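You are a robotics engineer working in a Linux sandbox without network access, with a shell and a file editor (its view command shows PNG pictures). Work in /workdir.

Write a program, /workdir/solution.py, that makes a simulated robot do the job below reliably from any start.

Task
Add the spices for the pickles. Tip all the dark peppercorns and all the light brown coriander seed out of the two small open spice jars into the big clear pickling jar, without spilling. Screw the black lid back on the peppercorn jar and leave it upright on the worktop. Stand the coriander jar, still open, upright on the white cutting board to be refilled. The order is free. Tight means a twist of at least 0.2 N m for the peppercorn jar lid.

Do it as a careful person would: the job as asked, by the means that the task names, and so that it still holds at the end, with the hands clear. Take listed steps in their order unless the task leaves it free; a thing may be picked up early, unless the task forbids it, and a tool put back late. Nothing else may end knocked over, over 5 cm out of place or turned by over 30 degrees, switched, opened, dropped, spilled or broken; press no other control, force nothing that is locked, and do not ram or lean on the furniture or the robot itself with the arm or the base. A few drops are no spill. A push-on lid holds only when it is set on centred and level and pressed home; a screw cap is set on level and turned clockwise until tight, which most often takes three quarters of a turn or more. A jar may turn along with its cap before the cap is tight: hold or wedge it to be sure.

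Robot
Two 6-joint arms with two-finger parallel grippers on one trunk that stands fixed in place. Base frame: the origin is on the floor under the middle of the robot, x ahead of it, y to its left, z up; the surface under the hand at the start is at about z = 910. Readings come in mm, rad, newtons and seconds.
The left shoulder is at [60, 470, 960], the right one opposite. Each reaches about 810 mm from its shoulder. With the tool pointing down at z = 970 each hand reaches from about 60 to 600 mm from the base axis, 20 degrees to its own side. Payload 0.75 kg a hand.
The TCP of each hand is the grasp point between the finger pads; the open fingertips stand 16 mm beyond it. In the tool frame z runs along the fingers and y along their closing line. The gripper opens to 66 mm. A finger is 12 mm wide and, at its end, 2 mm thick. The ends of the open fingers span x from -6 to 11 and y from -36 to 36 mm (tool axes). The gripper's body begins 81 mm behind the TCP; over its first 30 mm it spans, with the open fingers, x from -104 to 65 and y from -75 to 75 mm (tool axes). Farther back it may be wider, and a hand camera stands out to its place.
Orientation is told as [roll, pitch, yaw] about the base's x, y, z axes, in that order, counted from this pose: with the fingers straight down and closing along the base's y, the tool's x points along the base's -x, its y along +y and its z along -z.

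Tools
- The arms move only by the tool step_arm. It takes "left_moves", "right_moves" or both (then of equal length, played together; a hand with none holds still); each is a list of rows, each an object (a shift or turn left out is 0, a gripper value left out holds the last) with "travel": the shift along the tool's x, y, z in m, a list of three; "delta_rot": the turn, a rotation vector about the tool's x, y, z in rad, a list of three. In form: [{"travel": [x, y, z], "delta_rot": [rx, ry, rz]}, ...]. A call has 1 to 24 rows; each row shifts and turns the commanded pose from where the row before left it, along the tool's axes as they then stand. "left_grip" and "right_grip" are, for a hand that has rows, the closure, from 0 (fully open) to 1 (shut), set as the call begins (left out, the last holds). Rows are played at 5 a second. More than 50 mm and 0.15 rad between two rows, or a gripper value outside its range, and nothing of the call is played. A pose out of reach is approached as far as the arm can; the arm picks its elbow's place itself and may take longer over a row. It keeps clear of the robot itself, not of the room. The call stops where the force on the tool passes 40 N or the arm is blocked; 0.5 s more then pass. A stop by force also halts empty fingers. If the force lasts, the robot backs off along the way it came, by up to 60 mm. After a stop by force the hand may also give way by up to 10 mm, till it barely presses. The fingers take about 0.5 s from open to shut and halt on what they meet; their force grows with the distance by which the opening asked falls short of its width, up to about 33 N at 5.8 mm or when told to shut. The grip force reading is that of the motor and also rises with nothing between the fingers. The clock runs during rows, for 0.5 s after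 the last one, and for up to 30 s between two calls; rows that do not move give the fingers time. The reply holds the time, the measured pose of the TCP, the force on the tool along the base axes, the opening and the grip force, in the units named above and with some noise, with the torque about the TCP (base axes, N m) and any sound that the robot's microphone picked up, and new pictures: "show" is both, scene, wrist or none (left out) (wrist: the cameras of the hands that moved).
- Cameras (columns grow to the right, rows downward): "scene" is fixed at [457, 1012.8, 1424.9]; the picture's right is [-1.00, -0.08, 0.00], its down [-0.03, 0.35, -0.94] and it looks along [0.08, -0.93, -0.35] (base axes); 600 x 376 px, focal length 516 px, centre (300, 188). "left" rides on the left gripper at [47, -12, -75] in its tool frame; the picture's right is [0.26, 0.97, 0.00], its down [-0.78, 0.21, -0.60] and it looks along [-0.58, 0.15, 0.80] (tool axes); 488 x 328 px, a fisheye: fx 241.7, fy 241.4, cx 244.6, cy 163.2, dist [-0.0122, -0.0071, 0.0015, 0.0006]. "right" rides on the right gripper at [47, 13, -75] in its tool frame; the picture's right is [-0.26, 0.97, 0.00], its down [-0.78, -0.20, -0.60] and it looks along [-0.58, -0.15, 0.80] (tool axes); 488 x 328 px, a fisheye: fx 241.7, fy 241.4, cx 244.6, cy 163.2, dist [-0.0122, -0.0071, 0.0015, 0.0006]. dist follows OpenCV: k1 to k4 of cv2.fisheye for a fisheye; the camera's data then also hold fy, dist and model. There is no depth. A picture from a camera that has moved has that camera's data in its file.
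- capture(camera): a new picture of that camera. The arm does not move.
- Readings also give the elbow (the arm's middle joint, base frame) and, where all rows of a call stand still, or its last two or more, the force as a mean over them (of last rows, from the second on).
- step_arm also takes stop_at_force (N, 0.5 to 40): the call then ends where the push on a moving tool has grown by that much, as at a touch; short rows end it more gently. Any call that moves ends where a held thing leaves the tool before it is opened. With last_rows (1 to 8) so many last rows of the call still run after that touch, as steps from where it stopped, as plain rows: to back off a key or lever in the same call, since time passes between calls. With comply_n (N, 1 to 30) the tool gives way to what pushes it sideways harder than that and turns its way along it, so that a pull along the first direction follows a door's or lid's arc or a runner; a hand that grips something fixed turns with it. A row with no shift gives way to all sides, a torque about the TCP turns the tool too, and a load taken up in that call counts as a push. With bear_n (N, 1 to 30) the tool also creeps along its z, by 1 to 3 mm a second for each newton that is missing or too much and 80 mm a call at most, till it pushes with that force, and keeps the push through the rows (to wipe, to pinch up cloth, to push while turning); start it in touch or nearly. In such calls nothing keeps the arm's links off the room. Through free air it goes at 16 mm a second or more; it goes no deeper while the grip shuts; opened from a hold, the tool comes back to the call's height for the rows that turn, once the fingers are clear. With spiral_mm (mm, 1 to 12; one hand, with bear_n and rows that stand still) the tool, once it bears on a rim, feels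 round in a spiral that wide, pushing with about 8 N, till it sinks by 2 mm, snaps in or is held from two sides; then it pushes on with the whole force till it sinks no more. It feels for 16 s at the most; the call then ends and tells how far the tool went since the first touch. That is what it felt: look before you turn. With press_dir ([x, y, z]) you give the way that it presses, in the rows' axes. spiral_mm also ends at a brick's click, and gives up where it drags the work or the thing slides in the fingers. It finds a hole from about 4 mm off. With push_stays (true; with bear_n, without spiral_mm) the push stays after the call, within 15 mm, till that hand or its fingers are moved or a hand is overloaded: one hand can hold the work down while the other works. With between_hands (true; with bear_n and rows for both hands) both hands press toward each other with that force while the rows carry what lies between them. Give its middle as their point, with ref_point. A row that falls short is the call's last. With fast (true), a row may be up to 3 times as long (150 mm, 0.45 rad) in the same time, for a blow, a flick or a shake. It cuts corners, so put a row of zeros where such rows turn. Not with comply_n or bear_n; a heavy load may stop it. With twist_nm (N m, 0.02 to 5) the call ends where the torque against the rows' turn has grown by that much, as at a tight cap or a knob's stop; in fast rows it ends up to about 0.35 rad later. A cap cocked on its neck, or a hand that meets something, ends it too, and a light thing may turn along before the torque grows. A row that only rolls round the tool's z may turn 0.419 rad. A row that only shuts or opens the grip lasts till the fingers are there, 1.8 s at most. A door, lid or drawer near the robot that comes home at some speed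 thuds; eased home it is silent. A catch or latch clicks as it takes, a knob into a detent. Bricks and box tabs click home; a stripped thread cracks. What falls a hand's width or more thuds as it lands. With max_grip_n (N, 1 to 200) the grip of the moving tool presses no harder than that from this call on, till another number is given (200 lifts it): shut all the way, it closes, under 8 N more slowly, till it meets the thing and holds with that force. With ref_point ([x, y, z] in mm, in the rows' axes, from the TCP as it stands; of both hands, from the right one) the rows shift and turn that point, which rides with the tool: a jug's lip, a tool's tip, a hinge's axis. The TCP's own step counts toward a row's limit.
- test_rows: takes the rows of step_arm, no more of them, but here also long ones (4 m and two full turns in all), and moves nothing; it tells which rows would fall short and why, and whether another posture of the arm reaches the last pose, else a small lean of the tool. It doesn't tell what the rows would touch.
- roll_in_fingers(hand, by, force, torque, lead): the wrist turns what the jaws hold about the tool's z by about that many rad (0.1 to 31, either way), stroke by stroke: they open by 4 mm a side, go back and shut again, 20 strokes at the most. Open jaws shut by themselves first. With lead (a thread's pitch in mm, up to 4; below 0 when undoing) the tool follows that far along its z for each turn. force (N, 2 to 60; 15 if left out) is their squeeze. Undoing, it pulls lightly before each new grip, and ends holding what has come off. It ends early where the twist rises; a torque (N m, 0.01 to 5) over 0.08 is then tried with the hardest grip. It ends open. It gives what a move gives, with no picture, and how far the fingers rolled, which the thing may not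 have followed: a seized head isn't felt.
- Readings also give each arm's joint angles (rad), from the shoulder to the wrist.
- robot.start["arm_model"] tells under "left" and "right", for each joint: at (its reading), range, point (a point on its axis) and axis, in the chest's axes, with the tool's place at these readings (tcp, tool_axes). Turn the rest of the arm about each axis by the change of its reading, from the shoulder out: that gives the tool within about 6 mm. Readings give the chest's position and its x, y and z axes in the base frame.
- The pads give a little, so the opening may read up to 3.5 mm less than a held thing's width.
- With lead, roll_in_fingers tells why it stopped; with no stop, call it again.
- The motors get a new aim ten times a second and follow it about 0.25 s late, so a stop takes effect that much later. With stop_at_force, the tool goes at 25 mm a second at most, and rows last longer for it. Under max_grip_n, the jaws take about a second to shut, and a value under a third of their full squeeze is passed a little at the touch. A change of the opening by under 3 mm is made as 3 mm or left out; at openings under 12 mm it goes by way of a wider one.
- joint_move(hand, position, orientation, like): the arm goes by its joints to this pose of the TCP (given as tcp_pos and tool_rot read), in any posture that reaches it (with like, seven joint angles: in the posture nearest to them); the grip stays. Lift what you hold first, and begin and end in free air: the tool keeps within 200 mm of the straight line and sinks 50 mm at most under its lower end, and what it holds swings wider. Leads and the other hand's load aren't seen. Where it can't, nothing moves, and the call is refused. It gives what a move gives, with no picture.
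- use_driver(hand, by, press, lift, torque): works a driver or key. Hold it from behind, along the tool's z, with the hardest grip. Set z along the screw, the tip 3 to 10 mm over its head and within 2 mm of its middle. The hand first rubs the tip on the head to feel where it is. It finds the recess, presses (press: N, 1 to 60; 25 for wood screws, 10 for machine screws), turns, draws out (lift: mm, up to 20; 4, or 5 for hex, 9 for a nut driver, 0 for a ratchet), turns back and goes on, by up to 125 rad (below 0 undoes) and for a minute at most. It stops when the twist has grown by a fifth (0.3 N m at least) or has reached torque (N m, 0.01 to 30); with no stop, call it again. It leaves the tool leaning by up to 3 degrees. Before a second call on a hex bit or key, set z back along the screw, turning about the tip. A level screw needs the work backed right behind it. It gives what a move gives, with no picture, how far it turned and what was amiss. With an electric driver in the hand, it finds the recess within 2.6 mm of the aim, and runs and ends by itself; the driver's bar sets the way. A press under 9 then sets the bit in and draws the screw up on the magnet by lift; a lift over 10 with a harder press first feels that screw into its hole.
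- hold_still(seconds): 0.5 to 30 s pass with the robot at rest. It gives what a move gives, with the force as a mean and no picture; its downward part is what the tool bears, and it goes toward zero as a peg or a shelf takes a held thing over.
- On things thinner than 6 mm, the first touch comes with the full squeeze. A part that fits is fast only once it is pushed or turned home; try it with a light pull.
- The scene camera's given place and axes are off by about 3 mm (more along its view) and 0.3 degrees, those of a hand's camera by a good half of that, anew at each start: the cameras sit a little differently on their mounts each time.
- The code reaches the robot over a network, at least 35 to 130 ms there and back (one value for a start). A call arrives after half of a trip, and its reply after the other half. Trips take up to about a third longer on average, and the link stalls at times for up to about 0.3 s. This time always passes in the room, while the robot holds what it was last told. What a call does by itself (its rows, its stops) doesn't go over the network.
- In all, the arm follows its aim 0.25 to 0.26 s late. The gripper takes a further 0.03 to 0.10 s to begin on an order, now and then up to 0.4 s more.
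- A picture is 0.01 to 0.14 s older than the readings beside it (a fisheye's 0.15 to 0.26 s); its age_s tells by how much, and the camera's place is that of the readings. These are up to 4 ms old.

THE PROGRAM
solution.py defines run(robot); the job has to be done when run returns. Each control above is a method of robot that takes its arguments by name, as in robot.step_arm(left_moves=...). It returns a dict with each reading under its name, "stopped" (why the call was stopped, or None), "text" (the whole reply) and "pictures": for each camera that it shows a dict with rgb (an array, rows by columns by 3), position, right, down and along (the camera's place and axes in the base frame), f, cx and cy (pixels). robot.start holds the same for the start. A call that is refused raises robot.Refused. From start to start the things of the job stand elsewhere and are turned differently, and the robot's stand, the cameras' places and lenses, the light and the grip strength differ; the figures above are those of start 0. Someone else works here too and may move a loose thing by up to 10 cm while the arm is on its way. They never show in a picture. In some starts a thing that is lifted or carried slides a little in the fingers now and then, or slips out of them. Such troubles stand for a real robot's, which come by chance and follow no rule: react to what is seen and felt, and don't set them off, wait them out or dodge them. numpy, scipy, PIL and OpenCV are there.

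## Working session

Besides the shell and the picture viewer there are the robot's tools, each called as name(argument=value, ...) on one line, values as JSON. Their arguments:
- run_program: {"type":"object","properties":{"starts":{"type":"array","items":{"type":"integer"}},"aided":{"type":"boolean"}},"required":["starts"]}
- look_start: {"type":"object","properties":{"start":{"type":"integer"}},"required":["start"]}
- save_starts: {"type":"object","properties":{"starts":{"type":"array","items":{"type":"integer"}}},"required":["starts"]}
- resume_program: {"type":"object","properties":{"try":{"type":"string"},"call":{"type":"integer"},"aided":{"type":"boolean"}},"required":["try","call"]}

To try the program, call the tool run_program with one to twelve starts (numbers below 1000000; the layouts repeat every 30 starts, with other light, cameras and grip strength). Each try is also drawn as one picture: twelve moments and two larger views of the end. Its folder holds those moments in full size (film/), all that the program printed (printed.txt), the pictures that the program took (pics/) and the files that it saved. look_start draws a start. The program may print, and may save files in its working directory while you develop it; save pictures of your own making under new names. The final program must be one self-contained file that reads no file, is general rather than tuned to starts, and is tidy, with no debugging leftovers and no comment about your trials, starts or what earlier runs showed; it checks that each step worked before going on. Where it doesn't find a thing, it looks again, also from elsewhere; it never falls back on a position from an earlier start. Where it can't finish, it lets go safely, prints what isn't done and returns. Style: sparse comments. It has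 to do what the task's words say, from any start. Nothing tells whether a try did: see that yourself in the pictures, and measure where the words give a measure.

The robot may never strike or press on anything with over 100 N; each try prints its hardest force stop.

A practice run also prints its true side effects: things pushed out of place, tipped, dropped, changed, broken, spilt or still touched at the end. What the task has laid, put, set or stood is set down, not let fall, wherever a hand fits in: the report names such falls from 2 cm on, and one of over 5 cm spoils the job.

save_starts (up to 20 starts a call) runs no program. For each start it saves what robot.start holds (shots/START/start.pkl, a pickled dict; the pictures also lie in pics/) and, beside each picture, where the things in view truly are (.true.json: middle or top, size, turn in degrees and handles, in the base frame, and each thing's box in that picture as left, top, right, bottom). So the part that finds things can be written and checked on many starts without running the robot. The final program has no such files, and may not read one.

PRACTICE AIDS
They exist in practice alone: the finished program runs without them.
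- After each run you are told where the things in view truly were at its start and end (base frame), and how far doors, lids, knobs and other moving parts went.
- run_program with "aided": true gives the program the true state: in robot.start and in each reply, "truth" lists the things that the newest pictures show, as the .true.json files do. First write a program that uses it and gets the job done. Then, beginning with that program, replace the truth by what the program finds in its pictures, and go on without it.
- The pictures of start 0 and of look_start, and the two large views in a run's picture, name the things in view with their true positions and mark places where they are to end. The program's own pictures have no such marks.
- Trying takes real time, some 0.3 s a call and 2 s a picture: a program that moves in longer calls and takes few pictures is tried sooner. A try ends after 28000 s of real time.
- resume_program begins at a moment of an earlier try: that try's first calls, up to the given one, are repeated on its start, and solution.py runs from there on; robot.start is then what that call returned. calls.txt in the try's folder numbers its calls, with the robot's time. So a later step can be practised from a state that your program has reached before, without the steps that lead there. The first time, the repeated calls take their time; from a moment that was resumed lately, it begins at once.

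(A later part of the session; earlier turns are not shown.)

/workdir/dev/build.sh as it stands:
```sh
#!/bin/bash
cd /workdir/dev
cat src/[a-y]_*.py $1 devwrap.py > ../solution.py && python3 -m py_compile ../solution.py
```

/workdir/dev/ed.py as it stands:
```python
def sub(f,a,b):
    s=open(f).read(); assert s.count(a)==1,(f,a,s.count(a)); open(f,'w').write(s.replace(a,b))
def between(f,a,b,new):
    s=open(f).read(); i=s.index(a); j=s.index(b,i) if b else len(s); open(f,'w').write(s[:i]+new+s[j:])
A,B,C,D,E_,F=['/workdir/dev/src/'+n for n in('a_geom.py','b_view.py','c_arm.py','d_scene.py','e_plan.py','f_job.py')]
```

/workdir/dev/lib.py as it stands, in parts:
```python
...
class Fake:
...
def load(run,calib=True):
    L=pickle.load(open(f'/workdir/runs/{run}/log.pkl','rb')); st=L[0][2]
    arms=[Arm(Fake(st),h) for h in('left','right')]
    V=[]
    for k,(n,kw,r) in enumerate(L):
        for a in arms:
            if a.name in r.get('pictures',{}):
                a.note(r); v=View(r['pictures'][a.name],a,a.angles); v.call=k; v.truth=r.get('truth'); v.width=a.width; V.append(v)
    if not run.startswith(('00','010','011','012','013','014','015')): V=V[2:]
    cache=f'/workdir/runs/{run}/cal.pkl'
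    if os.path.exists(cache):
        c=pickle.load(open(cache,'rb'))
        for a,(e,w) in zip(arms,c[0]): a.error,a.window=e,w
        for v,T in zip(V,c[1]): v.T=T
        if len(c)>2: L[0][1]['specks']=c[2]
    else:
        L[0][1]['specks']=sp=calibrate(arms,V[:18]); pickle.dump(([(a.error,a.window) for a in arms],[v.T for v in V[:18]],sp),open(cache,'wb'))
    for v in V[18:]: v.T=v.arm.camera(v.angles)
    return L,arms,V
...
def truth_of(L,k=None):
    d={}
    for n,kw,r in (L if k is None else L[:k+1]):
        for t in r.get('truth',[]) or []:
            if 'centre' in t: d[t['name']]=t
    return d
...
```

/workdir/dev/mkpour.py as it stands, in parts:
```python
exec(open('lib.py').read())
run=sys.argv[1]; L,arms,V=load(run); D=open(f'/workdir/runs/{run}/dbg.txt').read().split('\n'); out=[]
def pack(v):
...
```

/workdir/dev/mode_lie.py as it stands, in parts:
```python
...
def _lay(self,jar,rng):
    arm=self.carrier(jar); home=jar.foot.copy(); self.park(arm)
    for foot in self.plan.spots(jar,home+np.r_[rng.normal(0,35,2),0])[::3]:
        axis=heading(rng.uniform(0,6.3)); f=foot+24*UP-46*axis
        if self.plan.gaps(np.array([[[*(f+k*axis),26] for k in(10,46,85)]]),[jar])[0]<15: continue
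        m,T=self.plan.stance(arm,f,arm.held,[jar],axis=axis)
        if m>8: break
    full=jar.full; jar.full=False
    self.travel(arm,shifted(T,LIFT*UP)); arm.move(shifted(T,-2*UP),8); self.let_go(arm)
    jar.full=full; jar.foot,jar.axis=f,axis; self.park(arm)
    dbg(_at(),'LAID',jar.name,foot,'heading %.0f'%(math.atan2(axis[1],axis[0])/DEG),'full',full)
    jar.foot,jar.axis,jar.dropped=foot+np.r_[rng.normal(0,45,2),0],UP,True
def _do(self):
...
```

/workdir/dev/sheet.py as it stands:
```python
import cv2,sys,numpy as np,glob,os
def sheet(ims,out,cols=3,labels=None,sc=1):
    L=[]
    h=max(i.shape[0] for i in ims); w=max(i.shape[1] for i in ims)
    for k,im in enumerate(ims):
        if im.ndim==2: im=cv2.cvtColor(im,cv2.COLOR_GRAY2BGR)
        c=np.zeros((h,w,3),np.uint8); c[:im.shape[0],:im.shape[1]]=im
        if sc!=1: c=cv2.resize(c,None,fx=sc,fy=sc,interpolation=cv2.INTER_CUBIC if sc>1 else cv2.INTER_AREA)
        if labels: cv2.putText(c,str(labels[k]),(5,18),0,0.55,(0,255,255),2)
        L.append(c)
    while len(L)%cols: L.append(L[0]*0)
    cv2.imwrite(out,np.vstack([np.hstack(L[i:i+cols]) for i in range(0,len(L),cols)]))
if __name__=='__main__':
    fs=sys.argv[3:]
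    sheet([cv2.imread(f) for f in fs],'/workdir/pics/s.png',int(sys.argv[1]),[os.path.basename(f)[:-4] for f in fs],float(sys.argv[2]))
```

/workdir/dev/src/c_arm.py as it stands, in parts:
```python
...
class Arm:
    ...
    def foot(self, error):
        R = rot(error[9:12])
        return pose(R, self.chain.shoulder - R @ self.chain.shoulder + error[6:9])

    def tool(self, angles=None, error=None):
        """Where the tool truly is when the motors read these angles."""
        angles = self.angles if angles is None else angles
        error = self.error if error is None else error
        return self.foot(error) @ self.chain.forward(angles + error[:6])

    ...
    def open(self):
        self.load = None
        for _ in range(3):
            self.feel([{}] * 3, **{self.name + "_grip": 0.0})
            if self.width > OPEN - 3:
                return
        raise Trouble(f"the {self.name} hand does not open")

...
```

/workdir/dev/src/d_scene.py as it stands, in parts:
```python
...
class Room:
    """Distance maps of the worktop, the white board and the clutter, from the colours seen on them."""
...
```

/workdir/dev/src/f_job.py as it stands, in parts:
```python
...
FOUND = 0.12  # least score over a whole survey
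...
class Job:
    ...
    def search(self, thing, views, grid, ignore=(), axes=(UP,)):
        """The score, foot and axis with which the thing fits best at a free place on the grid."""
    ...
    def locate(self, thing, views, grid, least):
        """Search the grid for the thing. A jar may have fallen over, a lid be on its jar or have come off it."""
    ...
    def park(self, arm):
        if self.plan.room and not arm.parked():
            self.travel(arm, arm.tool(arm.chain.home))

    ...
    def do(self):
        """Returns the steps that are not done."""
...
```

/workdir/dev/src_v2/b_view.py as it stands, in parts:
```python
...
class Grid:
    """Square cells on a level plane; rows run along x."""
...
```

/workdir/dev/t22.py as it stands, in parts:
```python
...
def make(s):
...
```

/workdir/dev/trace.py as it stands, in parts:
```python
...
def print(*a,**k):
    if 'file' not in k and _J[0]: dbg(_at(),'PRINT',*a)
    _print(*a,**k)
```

run_program(starts=[0,3,7,12,13,18,22,26], aided=true)

```text
start 0: the program ran to its end; ended at 134 s after 52 calls; force stops 0; side effects: coriander jar is still touched; picture: runs/023_start0/film.png
truly, at the start (base frame, mm): peppercorn jar middle [492.0, 271.0, 956.0], turned 98.0 degrees; pickling jar middle [494.0, 95.0, 1005.0], turned -160.0 degrees; coriander jar middle [398.0, -175.0, 956.0], turned -99.0 degrees; peppercorn jar lid middle [380.0, 170.0, 917.0], turned -90.0 degrees; pickling cucumber middle [610.0, -287.0, 934.0], turned -132.0 degrees; top drawer middle [509.0, 478.0, 784.0], slid to 0.0 (shut 0.0, open 475.0); jar lid middle [650.0, 390.0, 916.0], turned -90.0 degrees
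truly, at the end (base frame, mm): peppercorn jar middle [492.0, 271.0, 956.0], turned 98.0 degrees; pickling jar middle [494.0, 95.0, 1005.0], turned -160.0 degrees; coriander jar middle [398.0, -175.0, 992.0], turned -99.0 degrees; cutting board top [699.0, -310.0, 920.0], turned -90.0 degrees; coriander jar lid middle [355.0, -30.0, 917.0], turned -90.0 degrees; pickling cucumber middle [586.0, -189.0, 935.0], turned -112.0 degrees; pickling cucumber middle [617.0, -205.0, 934.0], turned -113.0 degrees; pickling cucumber middle [610.0, -287.0, 934.0], turned -132.0 degrees; paper towel middle [663.0, -56.0, 910.0], its own corners [[561.0, 12.0, 910.0], [547.0, -97.0, 910.0], [765.0, -123.0, 910.0], [779.0, -14.0, 910.0]], 100% lying open; paper towel roll middle [691.0, -81.0, 945.0], turned 177.0 degrees; pickling cucumber middle [709.0, -263.0, 936.0], turned 173.0 degrees; pickling cucumber middle [723.0, -225.0, 936.0], turned 166.0 degrees; pickling cucumber middle [739.0, -174.0, 935.0], turned -178.0 degrees; cutting board middle [699.0, -329.0, 915.0], turned -89.0 degrees; pickling cucumber middle [711.0, -311.0, 935.0], turned -174.0 degrees; peppercorn jar lid middle [380.0, 170.0, 917.0], turned -90.0 degrees
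truly, parts that move: top drawer slides from 0 (shut) to 475 (open) mm: 0 at the start, 0 to 0 on the way, 0 at the end; kitchen scale tare button slides from 0 (shut) to 2 (open) mm: -0 at the start, -0 to -0 on the way, -0 at the end
EXC Trouble('the right arm has no clear way')

start 3: the program ran to its end; ended at 229 s after 95 calls; force stops 0; side effects: coriander jar tipped; pepper jar is still touched; picture: runs/023_start3/film.png
truly, at the start (base frame, mm): peppercorn jar middle [410.0, 227.0, 956.0], turned 93.0 degrees; pickling jar middle [472.0, 14.0, 1005.0], turned 79.0 degrees; coriander jar middle [465.0, -210.0, 956.0], turned 103.0 degrees; cutting board top [699.0, -360.0, 920.0], turned -90.0 degrees; pickling cucumber middle [610.0, -337.0, 934.0], turned -132.0 degrees; pickling cucumber middle [586.0, -239.0, 935.0], turned -112.0 degrees; top drawer middle [509.0, 428.0, 784.0], slid to 0.0 (shut 0.0, open 475.0); peppercorn jar lid middle [380.0, 120.0, 917.0], turned -90.0 degrees; pickling cucumber middle [617.0, -255.0, 934.0], turned -113.0 degrees; jar lid middle [650.0, 340.0, 916.0], turned -90.0 degrees
truly, at the end (base frame, mm): peppercorn jar middle [410.0, 227.0, 993.0], turned 93.0 degrees; pickling jar middle [472.0, 14.0, 1005.0], turned 80.0 degrees; coriander jar middle [437.0, -188.0, 934.0], turned -43.0 degrees; cutting board top [699.0, -360.0, 920.0], turned -90.0 degrees; peppercorn jar lid middle [380.0, 120.0, 917.0], turned -90.0 degrees; jar lid middle [650.0, 340.0, 916.0], turned -90.0 degrees; coriander jar lid middle [355.0, -80.0, 917.0], turned -90.0 degrees; ramekin middle [795.0, 340.0, 933.0], turned -90.0 degrees; pickling cucumber middle [610.0, -337.0, 934.0], turned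 -132.0 degrees; second drawer middle [509.0, 428.0, 639.0], slid to 0.0 (shut 0.0, open 475.0); paper towel middle [663.0, -106.0, 910.0], its own corners [[561.0, -38.0, 910.0], [547.0, -147.0, 910.0], [765.0, -173.0, 910.0], [779.0, -64.0, 910.0]], 100% lying open; pickling cucumber middle [586.0, -239.0, 935.0], turned -112.0 degrees; wooden spoon middle [750.0, 455.0, 918.0], turned 0.0 degrees; pickling cucumber middle [617.0, -255.0, 934.0], turned -113.0 degrees
truly, parts that move: top drawer slides from 0 (shut) to 475 (open) mm: 0 at the start, 0 to 0 on the way, 0 at the end; kitchen scale tare button slides from 0 (shut) to 2 (open) mm: -0 at the start, -0 to -0 on the way, -0 at the end; second drawer slides from 0 (shut) to 475 (open) mm: 0 at the start, 0 to 0 on the way, 0 at the end
EXC Trouble('the left arm has no clear way')

start 7: the program ran to its end; ended at 236 s after 100 calls; force stops 0; side effects: coriander jar tipped; pepper jar is still touched; picture: runs/023_start7/film.png
truly, at the start (base frame, mm): peppercorn jar middle [464.0, 227.0, 956.0], turned 138.0 degrees; pickling jar middle [468.0, 33.0, 1005.0], turned 85.0 degrees; coriander jar middle [441.0, -121.0, 956.0], turned 159.0 degrees; cutting board top [699.0, -310.0, 920.0], turned -90.0 degrees; peppercorn jar lid middle [380.0, 170.0, 917.0], turned -90.0 degrees; pickling cucumber middle [610.0, -287.0, 934.0], turned -132.0 degrees; top drawer middle [509.0, 478.0, 784.0], slid to 0.0 (shut 0.0, open 475.0); jar lid middle [650.0, 390.0, 916.0], turned -90.0 degrees
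truly, at the end (base frame, mm): peppercorn jar middle [463.0, 228.0, 992.0], turned 138.0 degrees; pickling jar middle [468.0, 33.0, 1005.0], turned 85.0 degrees; coriander jar middle [493.0, -117.0, 934.0], turned -69.0 degrees; cutting board top [699.0, -310.0, 920.0], turned -90.0 degrees; peppercorn jar lid middle [380.0, 170.0, 917.0], turned -90.0 degrees; jar lid middle [650.0, 390.0, 916.0], turned -90.0 degrees; coriander jar lid middle [355.0, -30.0, 917.0], turned -90.0 degrees; paper towel middle [663.0, -56.0, 910.0], its own corners [[561.0, 12.0, 910.0], [547.0, -97.0, 910.0], [765.0, -123.0, 910.0], [779.0, -14.0, 910.0]], 100% lying open; ramekin middle [795.0, 390.0, 933.0], turned -90.0 degrees; paper towel roll middle [691.0, -81.0, 945.0], turned 177.0 degrees; wooden spoon middle [750.0, 505.0, 918.0], turned 0.0 degrees; pickling cucumber middle [610.0, -287.0, 934.0], turned -132.0 degrees; second drawer middle [509.0, 478.0, 639.0], slid to 0.0 (shut 0.0, open 475.0); pickling cucumber middle [586.0, -189.0, 935.0], turned -112.0 degrees; plastic mixing bowl middle [883.0, 99.0, 970.0], turned -90.0 degrees
truly, parts that move: top drawer slides from 0 (shut) to 475 (open) mm: 0 at the start, 0 to 0 on the way, 0 at the end; kitchen scale tare button slides from 0 (shut) to 2 (open) mm: -0 at the start, -0 to -0 on the way, -0 at the end; second drawer slides from 0 (shut) to 475 (open) mm: 0 at the start, 0 to 0 on the way, 0 at the end
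EXC Trouble('the left arm has no clear way')

start 12: the program ran to its end; ended at 231 s after 100 calls; force stops 0; side effects: coriander jar tipped; pepper jar is still touched; picture: runs/023_start12/film.png
truly, at the start (base frame, mm): peppercorn jar middle [402.0, 313.0, 956.0], turned -46.0 degrees; pickling jar middle [489.0, 76.0, 1005.0], turned -14.0 degrees; coriander jar middle [437.0, -161.0, 956.0], turned -45.0 degrees; cutting board top [699.0, -310.0, 920.0], turned -90.0 degrees; peppercorn jar lid middle [380.0, 170.0, 917.0], turned -90.0 degrees; pickling cucumber middle [610.0, -287.0, 934.0], turned -132.0 degrees; top drawer middle [509.0, 478.0, 784.0], slid to 0.0 (shut 0.0, open 475.0); jar lid middle [650.0, 390.0, 916.0], turned -90.0 degrees
truly, at the end (base frame, mm): peppercorn jar middle [401.0, 313.0, 995.0], turned -46.0 degrees; pickling jar middle [489.0, 76.0, 1005.0], turned -14.0 degrees; coriander jar middle [440.0, -180.0, 934.0], turned 175.0 degrees; cutting board top [699.0, -310.0, 920.0], turned -90.0 degrees; peppercorn jar lid middle [380.0, 170.0, 917.0], turned -90.0 degrees; jar lid middle [650.0, 390.0, 916.0], turned -90.0 degrees; coriander jar lid middle [355.0, -30.0, 917.0], turned -90.0 degrees; ramekin middle [795.0, 390.0, 933.0], turned -90.0 degrees; wooden spoon middle [750.0, 505.0, 918.0], turned 0.0 degrees; pickling cucumber middle [610.0, -287.0, 934.0], turned -132.0 degrees
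truly, parts that move: top drawer slides from 0 (shut) to 475 (open) mm: 0 at the start, 0 to 0 on the way, 0 at the end; kitchen scale tare button slides from 0 (shut) to 2 (open) mm: -0 at the start, -0 to -0 on the way, -0 at the end; second drawer slides from 0 (shut) to 475 (open) mm: 0 at the start, 0 to 0 on the way, 0 at the end
EXC Trouble('the left arm has no clear way')

start 13: the program ran to its end; ended at 142 s after 54 calls; force stops 0; side effects: coriander jar is still touched; picture: runs/023_start13/film.png
truly, at the start (base frame, mm): peppercorn jar middle [465.0, 179.0, 956.0], turned -11.0 degrees; pickling jar middle [454.0, 17.0, 1005.0], turned -10.0 degrees; coriander jar middle [350.0, -199.0, 956.0], turned 31.0 degrees; cutting board top [649.0, -360.0, 920.0], turned -90.0 degrees; kitchen scale tare button middle [574.0, 565.0, 929.0], slid to -0.0 (shut 0.0, open 2.0); pickling cucumber middle [560.0, -337.0, 934.0], turned -132.0 degrees; jar lid middle [600.0, 340.0, 916.0], turned -90.0 degrees; pickling cucumber middle [567.0, -255.0, 934.0], turned -113.0 degrees; peppercorn jar lid middle [330.0, 120.0, 917.0], turned -90.0 degrees; cutting board middle [649.0, -379.0, 915.0], turned -89.0 degrees; pickling cucumber middle [661.0, -361.0, 935.0], turned -174.0 degrees
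truly, at the end (base frame, mm): peppercorn jar middle [465.0, 179.0, 956.0], turned -11.0 degrees; pickling jar middle [454.0, 17.0, 1005.0], turned -10.0 degrees; coriander jar middle [349.0, -201.0, 992.0], turned 31.0 degrees; cutting board top [649.0, -360.0, 920.0], turned -90.0 degrees; coriander jar lid middle [305.0, -80.0, 917.0], turned -90.0 degrees; pickling cucumber middle [536.0, -239.0, 935.0], turned -112.0 degrees; pickling cucumber middle [567.0, -255.0, 934.0], turned -113.0 degrees; pickling cucumber middle [560.0, -337.0, 934.0], turned -132.0 degrees; paper towel middle [613.0, -106.0, 910.0], its own corners [[511.0, -38.0, 910.0], [497.0, -147.0, 910.0], [715.0, -173.0, 910.0], [729.0, -64.0, 910.0]], 100% lying open; paper towel roll middle [641.0, -131.0, 945.0], turned 177.0 degrees; peppercorn jar lid middle [330.0, 120.0, 917.0], turned -90.0 degrees; pickling cucumber middle [659.0, -313.0, 936.0], turned 173.0 degrees; pickling cucumber middle [673.0, -275.0, 936.0], turned 166.0 degrees; pickling cucumber middle [689.0, -224.0, 935.0], turned -178.0 degrees; cutting board middle [649.0, -379.0, 915.0], turned -89.0 degrees; pickling cucumber middle [661.0, -361.0, 935.0], turned -174.0 degrees
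truly, parts that move: kitchen scale tare button slides from 0 (shut) to 2 (open) mm: -0 at the start, -0 to -0 on the way, -0 at the end; top drawer slides from 0 (shut) to 475 (open) mm: 0 at the start, 0 to 0 on the way, 0 at the end
EXC Trouble('the right arm has no clear way')

start 18: the program ran to its end; ended at 134 s after 53 calls; force stops 0; side effects: coriander jar is still touched; picture: runs/023_start18/film.png
truly, at the start (base frame, mm): peppercorn jar middle [532.0, 250.0, 956.0], turned 163.0 degrees; pickling jar middle [530.0, 38.0, 1005.0], turned -1.0 degrees; coriander jar middle [429.0, -213.0, 956.0], turned -76.0 degrees; cutting board top [749.0, -360.0, 920.0], turned -90.0 degrees; peppercorn jar lid middle [430.0, 120.0, 917.0], turned -90.0 degrees; pickling cucumber middle [660.0, -337.0, 934.0], turned -132.0 degrees
truly, at the end (base frame, mm): peppercorn jar middle [532.0, 250.0, 956.0], turned 163.0 degrees; pickling jar middle [530.0, 38.0, 1005.0], turned -1.0 degrees; coriander jar middle [428.0, -212.0, 992.0], turned -76.0 degrees; cutting board top [749.0, -360.0, 920.0], turned -90.0 degrees; coriander jar lid middle [405.0, -80.0, 917.0], turned -90.0 degrees; pickling cucumber middle [636.0, -239.0, 935.0], turned -112.0 degrees; pickling cucumber middle [667.0, -255.0, 934.0], turned -113.0 degrees; pickling cucumber middle [660.0, -337.0, 934.0], turned -132.0 degrees; paper towel middle [713.0, -106.0, 910.0], its own corners [[611.0, -38.0, 910.0], [597.0, -147.0, 910.0], [815.0, -173.0, 910.0], [829.0, -64.0, 910.0]], 100% lying open; paper towel roll middle [741.0, -131.0, 945.0], turned 177.0 degrees; peppercorn jar lid middle [430.0, 120.0, 917.0], turned -90.0 degrees; pickling cucumber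 middle [759.0, -313.0, 936.0], turned 173.0 degrees; pickling cucumber middle [773.0, -275.0, 936.0], turned 166.0 degrees; pickling cucumber middle [789.0, -224.0, 935.0], turned -178.0 degrees; cutting board middle [749.0, -379.0, 915.0], turned -89.0 degrees; pickling cucumber middle [761.0, -361.0, 935.0], turned -174.0 degrees
truly, parts that move: kitchen scale tare button slides from 0 (shut) to 2 (open) mm: -0 at the start, -0 to -0 on the way, -0 at the end
EXC Trouble('the right arm has no clear way')

start 22: the program ran to its end; ended at 136 s after 50 calls; force stops 0; side effects: coriander jar is still touched; picture: runs/023_start22/film.png
truly, at the start (base frame, mm): peppercorn jar middle [326.0, 235.0, 956.0], turned 67.0 degrees; pickling jar middle [428.0, 49.0, 1005.0], turned -2.0 degrees; coriander jar middle [377.0, -149.0, 956.0], turned -64.0 degrees; cutting board top [649.0, -360.0, 920.0], turned -90.0 degrees; pickling cucumber middle [560.0, -337.0, 934.0], turned -132.0 degrees; kitchen scale tare button middle [574.0, 565.0, 929.0], slid to -0.0 (shut 0.0, open 2.0); pickling cucumber middle [536.0, -239.0, 935.0], turned -112.0 degrees; jar lid middle [600.0, 340.0, 916.0], turned -90.0 degrees; pickling cucumber middle [567.0, -255.0, 934.0], turned -113.0 degrees; peppercorn jar lid middle [330.0, 120.0, 917.0], turned -90.0 degrees; cutting board middle [649.0, -379.0, 915.0], turned -89.0 degrees; pickling cucumber middle [661.0, -361.0, 935.0], turned -174.0 degrees
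truly, at the end (base frame, mm): peppercorn jar middle [326.0, 235.0, 956.0], turned 67.0 degrees; pickling jar middle [428.0, 49.0, 1005.0], turned -2.0 degrees; coriander jar middle [376.0, -150.0, 992.0], turned -63.0 degrees; cutting board top [649.0, -360.0, 920.0], turned -90.0 degrees; coriander jar lid middle [305.0, -80.0, 917.0], turned -90.0 degrees; pickling cucumber middle [536.0, -239.0, 935.0], turned -112.0 degrees; pickling cucumber middle [567.0, -255.0, 934.0], turned -113.0 degrees; paper towel middle [613.0, -106.0, 910.0], its own corners [[511.0, -38.0, 910.0], [497.0, -147.0, 910.0], [715.0, -173.0, 910.0], [729.0, -64.0, 910.0]], 100% lying open; pickling cucumber middle [560.0, -337.0, 934.0], turned -132.0 degrees; paper towel roll middle [641.0, -131.0, 945.0], turned 177.0 degrees; peppercorn jar lid middle [330.0, 120.0, 917.0], turned -90.0 degrees; pickling cucumber middle [689.0, -224.0, 935.0], turned -178.0 degrees; pickling cucumber middle [673.0, -275.0, 936.0], turned 166.0 degrees; pickling cucumber middle [659.0, -313.0, 936.0], turned 173.0 degrees; pickling cucumber middle [661.0, -361.0, 935.0], turned -174.0 degrees; cutting board middle [649.0, -379.0, 915.0], turned -89.0 degrees
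truly, parts that move: kitchen scale tare button slides from 0 (shut) to 2 (open) mm: -0 at the start, -0 to -0 on the way, -0 at the end; top drawer slides from 0 (shut) to 475 (open) mm: 0 at the start, 0 to 0 on the way, 0 at the end
EXC Trouble('the right arm has no clear way')

start 26: the program ran to its end; ended at 232 s after 96 calls; force stops 0; side effects: coriander jar tipped; pepper jar is still touched; picture: runs/023_start26/film.png
truly, at the start (base frame, mm): peppercorn jar middle [316.0, 126.0, 956.0], turned 77.0 degrees; pickling jar middle [451.0, -8.0, 1005.0], turned 97.0 degrees; coriander jar middle [378.0, -310.0, 956.0], turned -160.0 degrees; cutting board top [649.0, -460.0, 920.0], turned -90.0 degrees; pickling cucumber middle [560.0, -437.0, 934.0], turned -132.0 degrees; pickling cucumber middle [536.0, -339.0, 935.0], turned -112.0 degrees; kitchen scale tare button middle [574.0, 465.0, 929.0], slid to -0.0 (shut 0.0, open 2.0); pickling cucumber middle [567.0, -355.0, 934.0], turned -113.0 degrees; coriander jar lid middle [305.0, -180.0, 917.0], turned -90.0 degrees; cutting board middle [649.0, -479.0, 915.0], turned -89.0 degrees; pickling cucumber middle [661.0, -461.0, 935.0], turned -174.0 degrees; pickling cucumber middle [659.0, -413.0, 936.0], turned 173.0 degrees; kitchen scale middle [660.0, 520.0, 919.0], turned -90.0 degrees; pickling cucumber middle [673.0, -375.0, 936.0], turned 166.0 degrees; jar lid middle [600.0, 240.0, 916.0], turned -90.0 degrees
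truly, at the end (base frame, mm): peppercorn jar middle [316.0, 129.0, 990.0], turned 77.0 degrees; pickling jar middle [451.0, -8.0, 1005.0], turned 97.0 degrees; coriander jar middle [363.0, -291.0, 934.0], turned -47.0 degrees; cutting board top [649.0, -460.0, 920.0], turned -90.0 degrees; peppercorn jar lid middle [330.0, 20.0, 917.0], turned -90.0 degrees; jar lid middle [600.0, 240.0, 916.0], turned -90.0 degrees; coriander jar lid middle [305.0, -180.0, 917.0], turned -90.0 degrees; pickling cucumber middle [560.0, -437.0, 934.0], turned -132.0 degrees; pickling cucumber middle [536.0, -339.0, 935.0], turned -112.0 degrees; pickling cucumber middle [567.0, -355.0, 934.0], turned -113.0 degrees; cutting board middle [649.0, -479.0, 915.0], turned -89.0 degrees; pickling cucumber middle [661.0, -461.0, 935.0], turned -174.0 degrees; pickling cucumber middle [659.0, -413.0, 936.0], turned 173.0 degrees; ramekin middle [745.0, 240.0, 933.0], turned -90.0 degrees; pickling cucumber middle [673.0, -375.0, 936.0], turned 166.0 degrees
truly, parts that move: kitchen scale tare button slides from 0 (shut) to 2 (open) mm: -0 at the start, -0 to -0 on the way, -0 at the end; top drawer slides from 0 (shut) to 475 (open) mm: 0 at the start, 0 to 0 on the way, 0 at the end
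EXC Trouble('the left arm has no clear way')
```

```bash
cd /workdir/dev && python3 - <<'E'
from ed import *
sub('mode_lie.py',"home=jar.foot.copy(); self.park(arm)","home=jar.foot.copy(); full=jar.full; jar.full=False; self.park(arm)")
sub('mode_lie.py',"    full=jar.full; jar.full=False\n    self.travel","    self.travel")
sub('mode_lie.py',"'full',full)\n","'full',full); jar.true=f,axis\n")
E
cat > t48.py <<'E'
exec(open('t22.py').read().split("if __name__")[0])
dbg=lambda *a:print(*a[1:]); _at=lambda:''
exec(open('mode_lie.py').read())
def survey(s):
    for j in s.coriander,s.pepper:
        if j.lost: j.foot,j.axis=j.true; j.lost=j.dropped=False
Job.survey=survey; Job.locate=lambda *a:False
for s in map(int,sys.argv[1:]):
    J=make(s); print('--',s)
    try: J.do(); print('ok',J.coriander.foot,J.pepper.foot,J.coriander.axis,J.pepper.axis)
    except (KeyError,Trouble) as e: print('!!',e)
E
export OMP_NUM_THREADS=1; python3 t48.py 0 3 7 12 13 18 2>&1 | grep -v "not seen" | cut -c1-130
```

```text
-- 0
LAID coriander jar [ 456. -152.  910.] heading -151 full True
LAID peppercorn jar [456. 264. 910.] heading 129 full False
ok [ 488. -136.  910.] [488. 248. 910.] [0. 0. 1.] [0. 0. 1.]
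-- 3
LAID coriander jar [ 472. -168.  910.] heading -152 full False
LAID peppercorn jar [456. 248. 910.] heading 111 full True
ok [ 504. -152.  910.] [472. 200. 910.] [0. 0. 1.] [0. 0. 1.]
-- 7
LAID coriander jar [ 488. -136.  910.] heading -157 full False
LAID peppercorn jar [440. 248. 910.] heading 122 full True
ok [ 504. -120.  910.] [472. 216. 910.] [0. 0. 1.] [0. 0. 1.]
-- 12
LAID coriander jar [ 456. -184.  910.] heading -125 full False
LAID peppercorn jar [424. 328. 910.] heading 37 full True
ok [ 488. -152.  910.] [392. 296. 910.] [0. 0. 1.] [0. 0. 1.]
-- 13
LAID coriander jar [ 360. -184.  910.] heading -168 full True
LAID peppercorn jar [424. 184. 910.] heading 105 full False
ok [ 408. -168.  910.] [440. 168. 910.] [0. 0. 1.] [0. 0. 1.]
-- 18
LAID coriander jar [ 408. -200.  910.] heading 31 full True
LAID peppercorn jar [568. 296. 910.] heading 150 full False
ok [ 376. -216.  910.] [600. 264. 910.] [0. 0. 1.] [0. 0. 1.]
```

```bash
cd /workdir/dev && ./build.sh "trace.py mode_lie.py"; rm -rf ../runs/023*
```

```text
(no output)
```

run_program(starts=[0,3,7,12,18,26], aided=true)

```text
start 0: the program ran to its end; ended at 641 s after 305 calls; force stops 0; side effects: coriander jar tipped; picture: runs/024_start0/film.png
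truly, at the start (base frame, mm): peppercorn jar middle [492.0, 271.0, 956.0], turned 98.0 degrees; pickling jar middle [494.0, 95.0, 1005.0], turned -160.0 degrees; coriander jar middle [398.0, -175.0, 956.0], turned -99.0 degrees; peppercorn jar lid middle [380.0, 170.0, 917.0], turned -90.0 degrees; pickling cucumber middle [610.0, -287.0, 934.0], turned -132.0 degrees; top drawer middle [509.0, 478.0, 784.0], slid to 0.0 (shut 0.0, open 475.0); jar lid middle [650.0, 390.0, 916.0], turned -90.0 degrees
truly, at the end (base frame, mm): peppercorn jar middle [408.0, 308.0, 956.0], turned 54.0 degrees; pickling jar middle [494.0, 95.0, 1005.0], turned -160.0 degrees; coriander jar middle [393.0, -212.0, 934.0], turned 39.0 degrees; coriander jar lid middle [355.0, -30.0, 917.0], turned -90.0 degrees; pickling cucumber middle [586.0, -189.0, 935.0], turned -112.0 degrees; pickling cucumber middle [617.0, -205.0, 934.0], turned -113.0 degrees; pickling cucumber middle [610.0, -287.0, 934.0], turned -132.0 degrees; paper towel middle [663.0, -56.0, 910.0], its own corners [[561.0, 12.0, 910.0], [547.0, -97.0, 910.0], [765.0, -123.0, 910.0], [779.0, -14.0, 910.0]], 100% lying open; paper towel roll middle [691.0, -81.0, 945.0], turned 177.0 degrees; pickling cucumber middle [709.0, -263.0, 936.0], turned 173.0 degrees; pickling cucumber middle [723.0, -225.0, 936.0], turned 166.0 degrees; cutting board middle [699.0, -329.0, 915.0], turned -89.0 degrees; pickling cucumber middle [711.0, -311.0, 935.0], turned -174.0 degrees; peppercorn jar lid middle [380.0, 170.0, 917.0], turned -90.0 degrees; pickling cucumber middle [739.0, -174.0, 935.0], turned -178.0 degrees; kitchen scale tare button middle [624.0, 615.0, 929.0], slid to -0.0 (shut 0.0, open 2.0)
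truly, parts that move: top drawer slides from 0 (shut) to 475 (open) mm: 0 at the start, 0 to 0 on the way, 0 at the end; kitchen scale tare button slides from 0 (shut) to 2 (open) mm: -0 at the start, -0 to -0 on the way, -0 at the end; second drawer slides from 0 (shut) to 475 (open) mm: 0 at the start, 0 to 0 on the way, 0 at the end
the coriander jar has fallen over
the peppercorn jar has fallen over
Trouble: the peppercorn jar could not be gripped
Trouble: the peppercorn jar could not be gripped
EXC RuntimeError('dev time limit')

start 3: the program ran to its end; ended at 641 s after 257 calls; force stops 0; side effects: pepper jar tipped; picture: runs/024_start3/film.png
truly, at the start (base frame, mm): peppercorn jar middle [410.0, 227.0, 956.0], turned 93.0 degrees; pickling jar middle [472.0, 14.0, 1005.0], turned 79.0 degrees; coriander jar middle [465.0, -210.0, 956.0], turned 103.0 degrees; cutting board top [699.0, -360.0, 920.0], turned -90.0 degrees; pickling cucumber middle [610.0, -337.0, 934.0], turned -132.0 degrees; pickling cucumber middle [586.0, -239.0, 935.0], turned -112.0 degrees; top drawer middle [509.0, 428.0, 784.0], slid to 0.0 (shut 0.0, open 475.0); peppercorn jar lid middle [380.0, 120.0, 917.0], turned -90.0 degrees; pickling cucumber middle [617.0, -255.0, 934.0], turned -113.0 degrees; jar lid middle [650.0, 340.0, 916.0], turned -90.0 degrees
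truly, at the end (base frame, mm): peppercorn jar middle [345.0, 218.0, 933.0], turned 118.0 degrees; pickling jar middle [472.0, 14.0, 1005.0], turned 80.0 degrees; coriander jar middle [457.0, -251.0, 956.0], turned 133.0 degrees; cutting board top [699.0, -360.0, 920.0], turned -90.0 degrees; kitchen scale tare button middle [624.0, 565.0, 929.0], slid to -0.0 (shut 0.0, open 2.0); pickling cucumber middle [610.0, -337.0, 934.0], turned -132.0 degrees; peppercorn jar lid middle [380.0, 120.0, 917.0], turned -90.0 degrees; jar lid middle [650.0, 340.0, 916.0], turned -90.0 degrees; pickling cucumber middle [586.0, -239.0, 935.0], turned -112.0 degrees; pickling cucumber middle [617.0, -255.0, 934.0], turned -113.0 degrees
truly, parts that move: top drawer slides from 0 (shut) to 475 (open) mm: 0 at the start, 0 to 0 on the way, 0 at the end; kitchen scale tare button slides from 0 (shut) to 2 (open) mm: -0 at the start, -0 to -0 on the way, -0 at the end
the coriander jar has fallen over
the peppercorn jar has fallen over
Trouble: the coriander jar has fallen over
Trouble: the right hand has no room at the peppercorn jar
Trouble: the left hand has no room at the peppercorn jar
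Trouble: the left hand has no room at the peppercorn jar
Trouble: the left hand has no room at the peppercorn jar
Trouble: the left hand has no room at the peppercorn jar
EXC RuntimeError('dev time limit')

start 7: the program ran to its end; ended at 641 s after 292 calls; force stops 0; side effects: pepper jar tipped; picture: runs/024_start7/film.png
truly, at the start (base frame, mm): peppercorn jar middle [464.0, 227.0, 956.0], turned 138.0 degrees; pickling jar middle [468.0, 33.0, 1005.0], turned 85.0 degrees; coriander jar middle [441.0, -121.0, 956.0], turned 159.0 degrees; cutting board top [699.0, -310.0, 920.0], turned -90.0 degrees; peppercorn jar lid middle [380.0, 170.0, 917.0], turned -90.0 degrees; pickling cucumber middle [610.0, -287.0, 934.0], turned -132.0 degrees; top drawer middle [509.0, 478.0, 784.0], slid to 0.0 (shut 0.0, open 475.0); jar lid middle [650.0, 390.0, 916.0], turned -90.0 degrees
truly, at the end (base frame, mm): peppercorn jar middle [449.0, 258.0, 933.0], turned 148.0 degrees; pickling jar middle [468.0, 33.0, 1005.0], turned 85.0 degrees; coriander jar middle [455.0, -113.0, 956.0], turned -165.0 degrees; cutting board top [699.0, -310.0, 920.0], turned -90.0 degrees; peppercorn jar lid middle [380.0, 170.0, 917.0], turned -90.0 degrees; coriander jar lid middle [355.0, -30.0, 917.0], turned -90.0 degrees; jar lid middle [650.0, 390.0, 916.0], turned -90.0 degrees; paper towel middle [663.0, -56.0, 910.0], its own corners [[561.0, 12.0, 910.0], [547.0, -97.0, 910.0], [765.0, -123.0, 910.0], [779.0, -14.0, 910.0]], 100% lying open; ramekin middle [795.0, 390.0, 933.0], turned -90.0 degrees; paper towel roll middle [691.0, -81.0, 945.0], turned 177.0 degrees; pickling cucumber middle [610.0, -287.0, 934.0], turned -132.0 degrees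; second drawer middle [509.0, 478.0, 639.0], slid to 0.0 (shut 0.0, open 475.0); wooden spoon middle [750.0, 505.0, 918.0], turned 0.0 degrees; pickling cucumber middle [586.0, -189.0, 935.0], turned -112.0 degrees
truly, parts that move: top drawer slides from 0 (shut) to 475 (open) mm: 0 at the start, 0 to 0 on the way, 0 at the end; kitchen scale tare button slides from 0 (shut) to 2 (open) mm: -0 at the start, -0 to -0 on the way, -0 at the end; second drawer slides from 0 (shut) to 475 (open) mm: 0 at the start, 0 to 0 on the way, 0 at the end
the peppercorn jar has fallen over
Trouble: the peppercorn jar could not be gripped
Trouble: the peppercorn jar could not be gripped
Trouble: the peppercorn jar could not be gripped
EXC RuntimeError('dev time limit')

start 12: the program ran to its end; ended at 641 s after 272 calls; force stops 0; side effects: pepper jar tipped; coriander jar tipped; picture: runs/024_start12/film.png
truly, at the start (base frame, mm): peppercorn jar middle [402.0, 313.0, 956.0], turned -46.0 degrees; pickling jar middle [489.0, 76.0, 1005.0], turned -14.0 degrees; coriander jar middle [437.0, -161.0, 956.0], turned -45.0 degrees; cutting board top [699.0, -310.0, 920.0], turned -90.0 degrees; peppercorn jar lid middle [380.0, 170.0, 917.0], turned -90.0 degrees; pickling cucumber middle [610.0, -287.0, 934.0], turned -132.0 degrees; top drawer middle [509.0, 478.0, 784.0], slid to 0.0 (shut 0.0, open 475.0); jar lid middle [650.0, 390.0, 916.0], turned -90.0 degrees
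truly, at the end (base frame, mm): peppercorn jar middle [345.0, 278.0, 934.0], turned -86.0 degrees; pickling jar middle [489.0, 76.0, 1005.0], turned -14.0 degrees; coriander jar middle [443.0, -199.0, 934.0], turned 174.0 degrees; cutting board top [699.0, -310.0, 920.0], turned -90.0 degrees; coriander jar lid middle [355.0, -30.0, 917.0], turned -90.0 degrees; peppercorn jar lid middle [380.0, 170.0, 917.0], turned -90.0 degrees; pickling cucumber middle [586.0, -189.0, 935.0], turned -112.0 degrees; paper towel middle [663.0, -56.0, 910.0], its own corners [[561.0, 12.0, 910.0], [547.0, -97.0, 910.0], [765.0, -123.0, 910.0], [779.0, -14.0, 910.0]], 100% lying open; pickling cucumber middle [617.0, -205.0, 934.0], turned -113.0 degrees; paper towel roll middle [691.0, -81.0, 945.0], turned 177.0 degrees; pickling cucumber middle [610.0, -287.0, 934.0], turned -132.0 degrees; top drawer middle [509.0, 478.0, 784.0], slid to 0.0 (shut 0.0, open 475.0); jar lid middle [650.0, 390.0, 916.0], turned -90.0 degrees; pickling cucumber middle [739.0, -174.0, 935.0], turned -178.0 degrees; pickling cucumber middle [723.0, -225.0, 936.0], turned 166.0 degrees
truly, parts that move: top drawer slides from 0 (shut) to 475 (open) mm: 0 at the start, 0 to 0 on the way, 0 at the end; kitchen scale tare button slides from 0 (shut) to 2 (open) mm: -0 at the start, -0 to -0 on the way, -0 at the end; second drawer slides from 0 (shut) to 475 (open) mm: 0 at the start, 0 to 0 on the way, 0 at the end; left pantry cupboard door turns from 0 (shut) to 108 (open) degrees: 0 at the start, 0 to 0 on the way, 0 at the end
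the coriander jar has fallen over
the peppercorn jar has fallen over
Trouble: the coriander jar has fallen over
Trouble: the right hand has no room at the coriander jar
Trouble: the left hand has no room at the coriander jar
Trouble: the right hand has no room at the coriander jar
Trouble: the left hand has no room at the coriander jar
EXC RuntimeError('dev time limit')

start 18: the program ran to its end; ended at 619 s after 274 calls; force stops 0; side effects: coriander jar tipped; picture: runs/024_start18/film.png
truly, at the start (base frame, mm): peppercorn jar middle [532.0, 250.0, 956.0], turned 163.0 degrees; pickling jar middle [530.0, 38.0, 1005.0], turned -1.0 degrees; coriander jar middle [429.0, -213.0, 956.0], turned -76.0 degrees; cutting board top [749.0, -360.0, 920.0], turned -90.0 degrees; peppercorn jar lid middle [430.0, 120.0, 917.0], turned -90.0 degrees; pickling cucumber middle [660.0, -337.0, 934.0], turned -132.0 degrees
truly, at the end (base frame, mm): peppercorn jar middle [583.0, 294.0, 956.0], turned 158.0 degrees; pickling jar middle [530.0, 38.0, 1005.0], turned -1.0 degrees; coriander jar middle [425.0, -186.0, 934.0], turned -39.0 degrees; cutting board top [749.0, -360.0, 920.0], turned -90.0 degrees; pickling cucumber middle [660.0, -337.0, 934.0], turned -132.0 degrees
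truly, parts that move: kitchen scale tare button slides from 0 (shut) to 2 (open) mm: -0 at the start, -0 to -0 on the way, -0 at the end; top drawer slides from 0 (shut) to 475 (open) mm: 0 at the start, 0 to 0 on the way, 0 at the end; second drawer slides from 0 (shut) to 475 (open) mm: 0 at the start, 0 to 0 on the way, 0 at the end
the coriander jar has fallen over
the peppercorn jar has fallen over
Trouble: the peppercorn jar has fallen over
Trouble: the right hand has no room at the peppercorn jar
Trouble: the right hand has no room at the peppercorn jar
Trouble: the right hand has no room at the peppercorn jar
Trouble: the right hand has no room at the peppercorn jar
Trouble: the right hand has no room at the peppercorn jar
Trouble: the right hand has no room at the peppercorn jar
Trouble: the right hand has no room at the peppercorn jar
Trouble: the right hand has no room at the peppercorn jar
Trouble: the right hand has no room at the peppercorn jar
All done.

start 26: the program ran to its end; ended at 430 s after 177 calls; force stops 0; side effects: pepper jar tipped; coriander jar tipped; picture: runs/024_start26/film.png
truly, at the start (base frame, mm): peppercorn jar middle [316.0, 126.0, 956.0], turned 77.0 degrees; pickling jar middle [451.0, -8.0, 1005.0], turned 97.0 degrees; coriander jar middle [378.0, -310.0, 956.0], turned -160.0 degrees; cutting board top [649.0, -460.0, 920.0], turned -90.0 degrees; pickling cucumber middle [560.0, -437.0, 934.0], turned -132.0 degrees; pickling cucumber middle [536.0, -339.0, 935.0], turned -112.0 degrees; kitchen scale tare button middle [574.0, 465.0, 929.0], slid to -0.0 (shut 0.0, open 2.0); pickling cucumber middle [567.0, -355.0, 934.0], turned -113.0 degrees; coriander jar lid middle [305.0,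 -180.0, 917.0], turned -90.0 degrees; cutting board middle [649.0, -479.0, 915.0], turned -89.0 degrees; pickling cucumber middle [661.0, -461.0, 935.0], turned -174.0 degrees; pickling cucumber middle [659.0, -413.0, 936.0], turned 173.0 degrees; kitchen scale middle [660.0, 520.0, 919.0], turned -90.0 degrees; pickling cucumber middle [673.0, -375.0, 936.0], turned 166.0 degrees; jar lid middle [600.0, 240.0, 916.0], turned -90.0 degrees
truly, at the end (base frame, mm): peppercorn jar middle [311.0, 105.0, 934.0], turned 128.0 degrees; pickling jar middle [451.0, -8.0, 1005.0], turned 97.0 degrees; coriander jar middle [401.0, -324.0, 934.0], turned -11.0 degrees; cutting board top [649.0, -460.0, 920.0], turned -90.0 degrees; pickling cucumber middle [560.0, -437.0, 934.0], turned -132.0 degrees; pickling cucumber middle [536.0, -339.0, 935.0], turned -112.0 degrees; kitchen scale tare button middle [574.0, 465.0, 929.0], slid to -0.0 (shut 0.0, open 2.0); pickling cucumber middle [567.0, -355.0, 934.0], turned -113.0 degrees; coriander jar lid middle [305.0, -180.0, 917.0], turned -90.0 degrees; cutting board middle [649.0, -479.0, 915.0], turned -89.0 degrees; pickling cucumber middle [661.0, -461.0, 935.0], turned -174.0 degrees; pickling cucumber middle [659.0, -413.0, 936.0], turned 173.0 degrees; kitchen scale middle [660.0, 520.0, 919.0], turned -90.0 degrees
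truly, parts that move: kitchen scale tare button slides from 0 (shut) to 2 (open) mm: -0 at the start, -0 to -0 on the way, -0 at the end; top drawer slides from 0 (shut) to 475 (open) mm: 0 at the start, 0 to 0 on the way, 0 at the end
the coriander jar has fallen over
the peppercorn jar has fallen over
Trouble: the right hand cannot get a view of the coriander jar
Trouble: the right hand cannot get a view of the coriander jar
Trouble: the right hand cannot get a view of the coriander jar
Trouble: the right hand cannot get a view of the coriander jar
Trouble: the right hand cannot get a view of the coriander jar
Trouble: the right hand cannot get a view of the coriander jar
Trouble: the right hand cannot get a view of the coriander jar
Trouble: the right hand cannot get a view of the coriander jar
Trouble: the right hand cannot get a view of the coriander jar
Trouble: the right hand cannot get a view of the coriander jar
All done.
```

```bash
cd /workdir/dev
cat > mklie.py <<'E'
exec(open('lib.py').read())
import re
run=sys.argv[1]; L,arms,V=load(run); D=open(f'/workdir/runs/{run}/dbg.txt').read().split('\n')
def pack(v):
    r=L[v.call][2]; return dict(pic=r['pictures'][v.arm.name],T=v.T,tool=v.arm.tool(v.angles),window=v.arm.window,name=v.arm.name,call=v.call,width=v.width,truth=truth_of(L,v.call),run=run)
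laid=[(int(l.split()[0]),l.split()[3],float(re.search('heading (\S+)',l).group(1)),'True' in l) for l in D if 'LAID' in l]
sv=[int(l.split()[0]) for l in D if '> survey' in l]; su=[int(l.split()[0]) for l in D if '> stand_up' in l]+[len(L)]
R=Room(V[:18],L[0][1]['specks']); J=Job(Fake(L[0][2])); J.plan.room=R
for t in J.things[:5]: J.locate(t,V[:18],Grid((200,-680),(760,560),4.),FOUND)
T0=truth_of(L,laid[0][0]); off={t.name:t.foot for t in J.things[:5]}
pickle.dump(dict(run=run,laid=laid,room=R.__dict__,feet=off,first=[pack(v) for v in V[:18]],close=[pack(v) for v in V if laid[1][0]<v.call<=sv[1]],survey=[pack(v) for v in V if sv[1]<v.call<=su[0]][:18],later=[pack(v) for v in V if v.call>su[0]][:14],start=L[0][2]),open(f'/workdir/runs/{run}/lie.pkl','wb'))
print(run,laid,sv,su[:3])
for l in D:
    if laid[1][0]<int(l.split()[0] if l[:1].isdigit() else 0)<=su[0] and 'search' in l and int(l.split()[5])>1: print('   ',re.sub(' +',' ',l).replace('peppercorn jar','PJ').replace('coriander jar','CJ').replace(' search','').replace('tilt 90','')[:100])
E
export OMP_NUM_THREADS=1; for r in 0 3 7 12 18 26; do python3 mklie.py 024_start$r 2>&1 | grep -v -E "Warning|re.search" | cut -c1-150; done | awk '/^024/ || /LYING/' | sed 's/\[[^]]*934[^]]*\]//'
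```

```text
024_start0 [(97, 'coriander', 115.0, False), (115, 'peppercorn', 76.0, True)] [0, 128] [171, 196, 247]
    122 270s CJ 3 100 0.29  LYING err [4.5 1.4] 
    128 286s PJ 3 100 0.36  LYING err [1.3 1.7] 
    171 384s CJ 18 100 0.20  LYING err [ 2.8 -6.2] 
    171 384s PJ 18 100 0.17  LYING err [2.6 0.8] 
024_start3 [(81, 'coriander', -54.0, False), (98, 'peppercorn', 28.0, True)] [0, 110] [153, 171, 220]
    104 251s CJ 3 101 0.32  LYING err [ 0.4 -1.9] 
    110 269s PJ 3 100 0.26  LYING err [1.5 0.3] tilt 91
    153 371s CJ 18 101 0.17  LYING err [-6.5 5.8] 
    153 371s PJ 18 100 0.21  LYING err [-7.7 -5.6] tilt 91
024_start7 [(92, 'coriander', -143.0, False), (111, 'peppercorn', 51.0, True)] [0, 123] [166, 188, 225]
    117 272s CJ 3 100 0.24  LYING err [ 202.6 -187.6] 
    123 289s PJ 3 100 0.24  LYING err [-13.9 0.3] tilt 91
    166 390s CJ 18 100 0.22  LYING err [2.5 4.8] 
    166 390s PJ 18 100 0.20  LYING err [-8.3 -3. ] tilt 91
024_start12 [(87, 'coriander', -94.0, False), (105, 'peppercorn', 4.0, True)] [0, 118] [161, 182, 192]
    111 257s CJ 3 100 0.29  LYING err [4.6 0.1] 
    118 277s PJ 3 100 0.29  LYING err [-6.8 -1.2] 
    161 377s CJ 18 100 0.19  LYING err [6.1 5.3] 
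    161 377s PJ 18 100 0.22  LYING err [-7.3 -1.6] 
024_start18 [(58, 'coriander', -103.0, True), (102, 'peppercorn', 173.0, False)] [0, 115] [158, 186, 227]
    109 257s CJ 3 100 0.34  LYING err [ 2.5 -1.1] 
    115 274s PJ 3 100 0.25  LYING err [-107.1 -135.7] 
    158 372s CJ 18 100 0.20  LYING err [6.1 2.2] 
    158 372s PJ 18 100 0.17  LYING err [ 4.1 -1.9] 
024_start26 [(57, 'coriander', -101.0, True), (99, 'peppercorn', 37.0, False)] [0, 111] [155, 157, 159]
    105 254s CJ 3 101 0.27  LYING err [ 0.4 -4.6] 
    111 273s PJ 3 100 0.29  LYING err [-62.2 54.4] 
    155 376s CJ 18 101 0.16  LYING err [154. -16.7] 
    155 376s PJ 18 100 0.19  LYING err [ 1. -2.9] 
```

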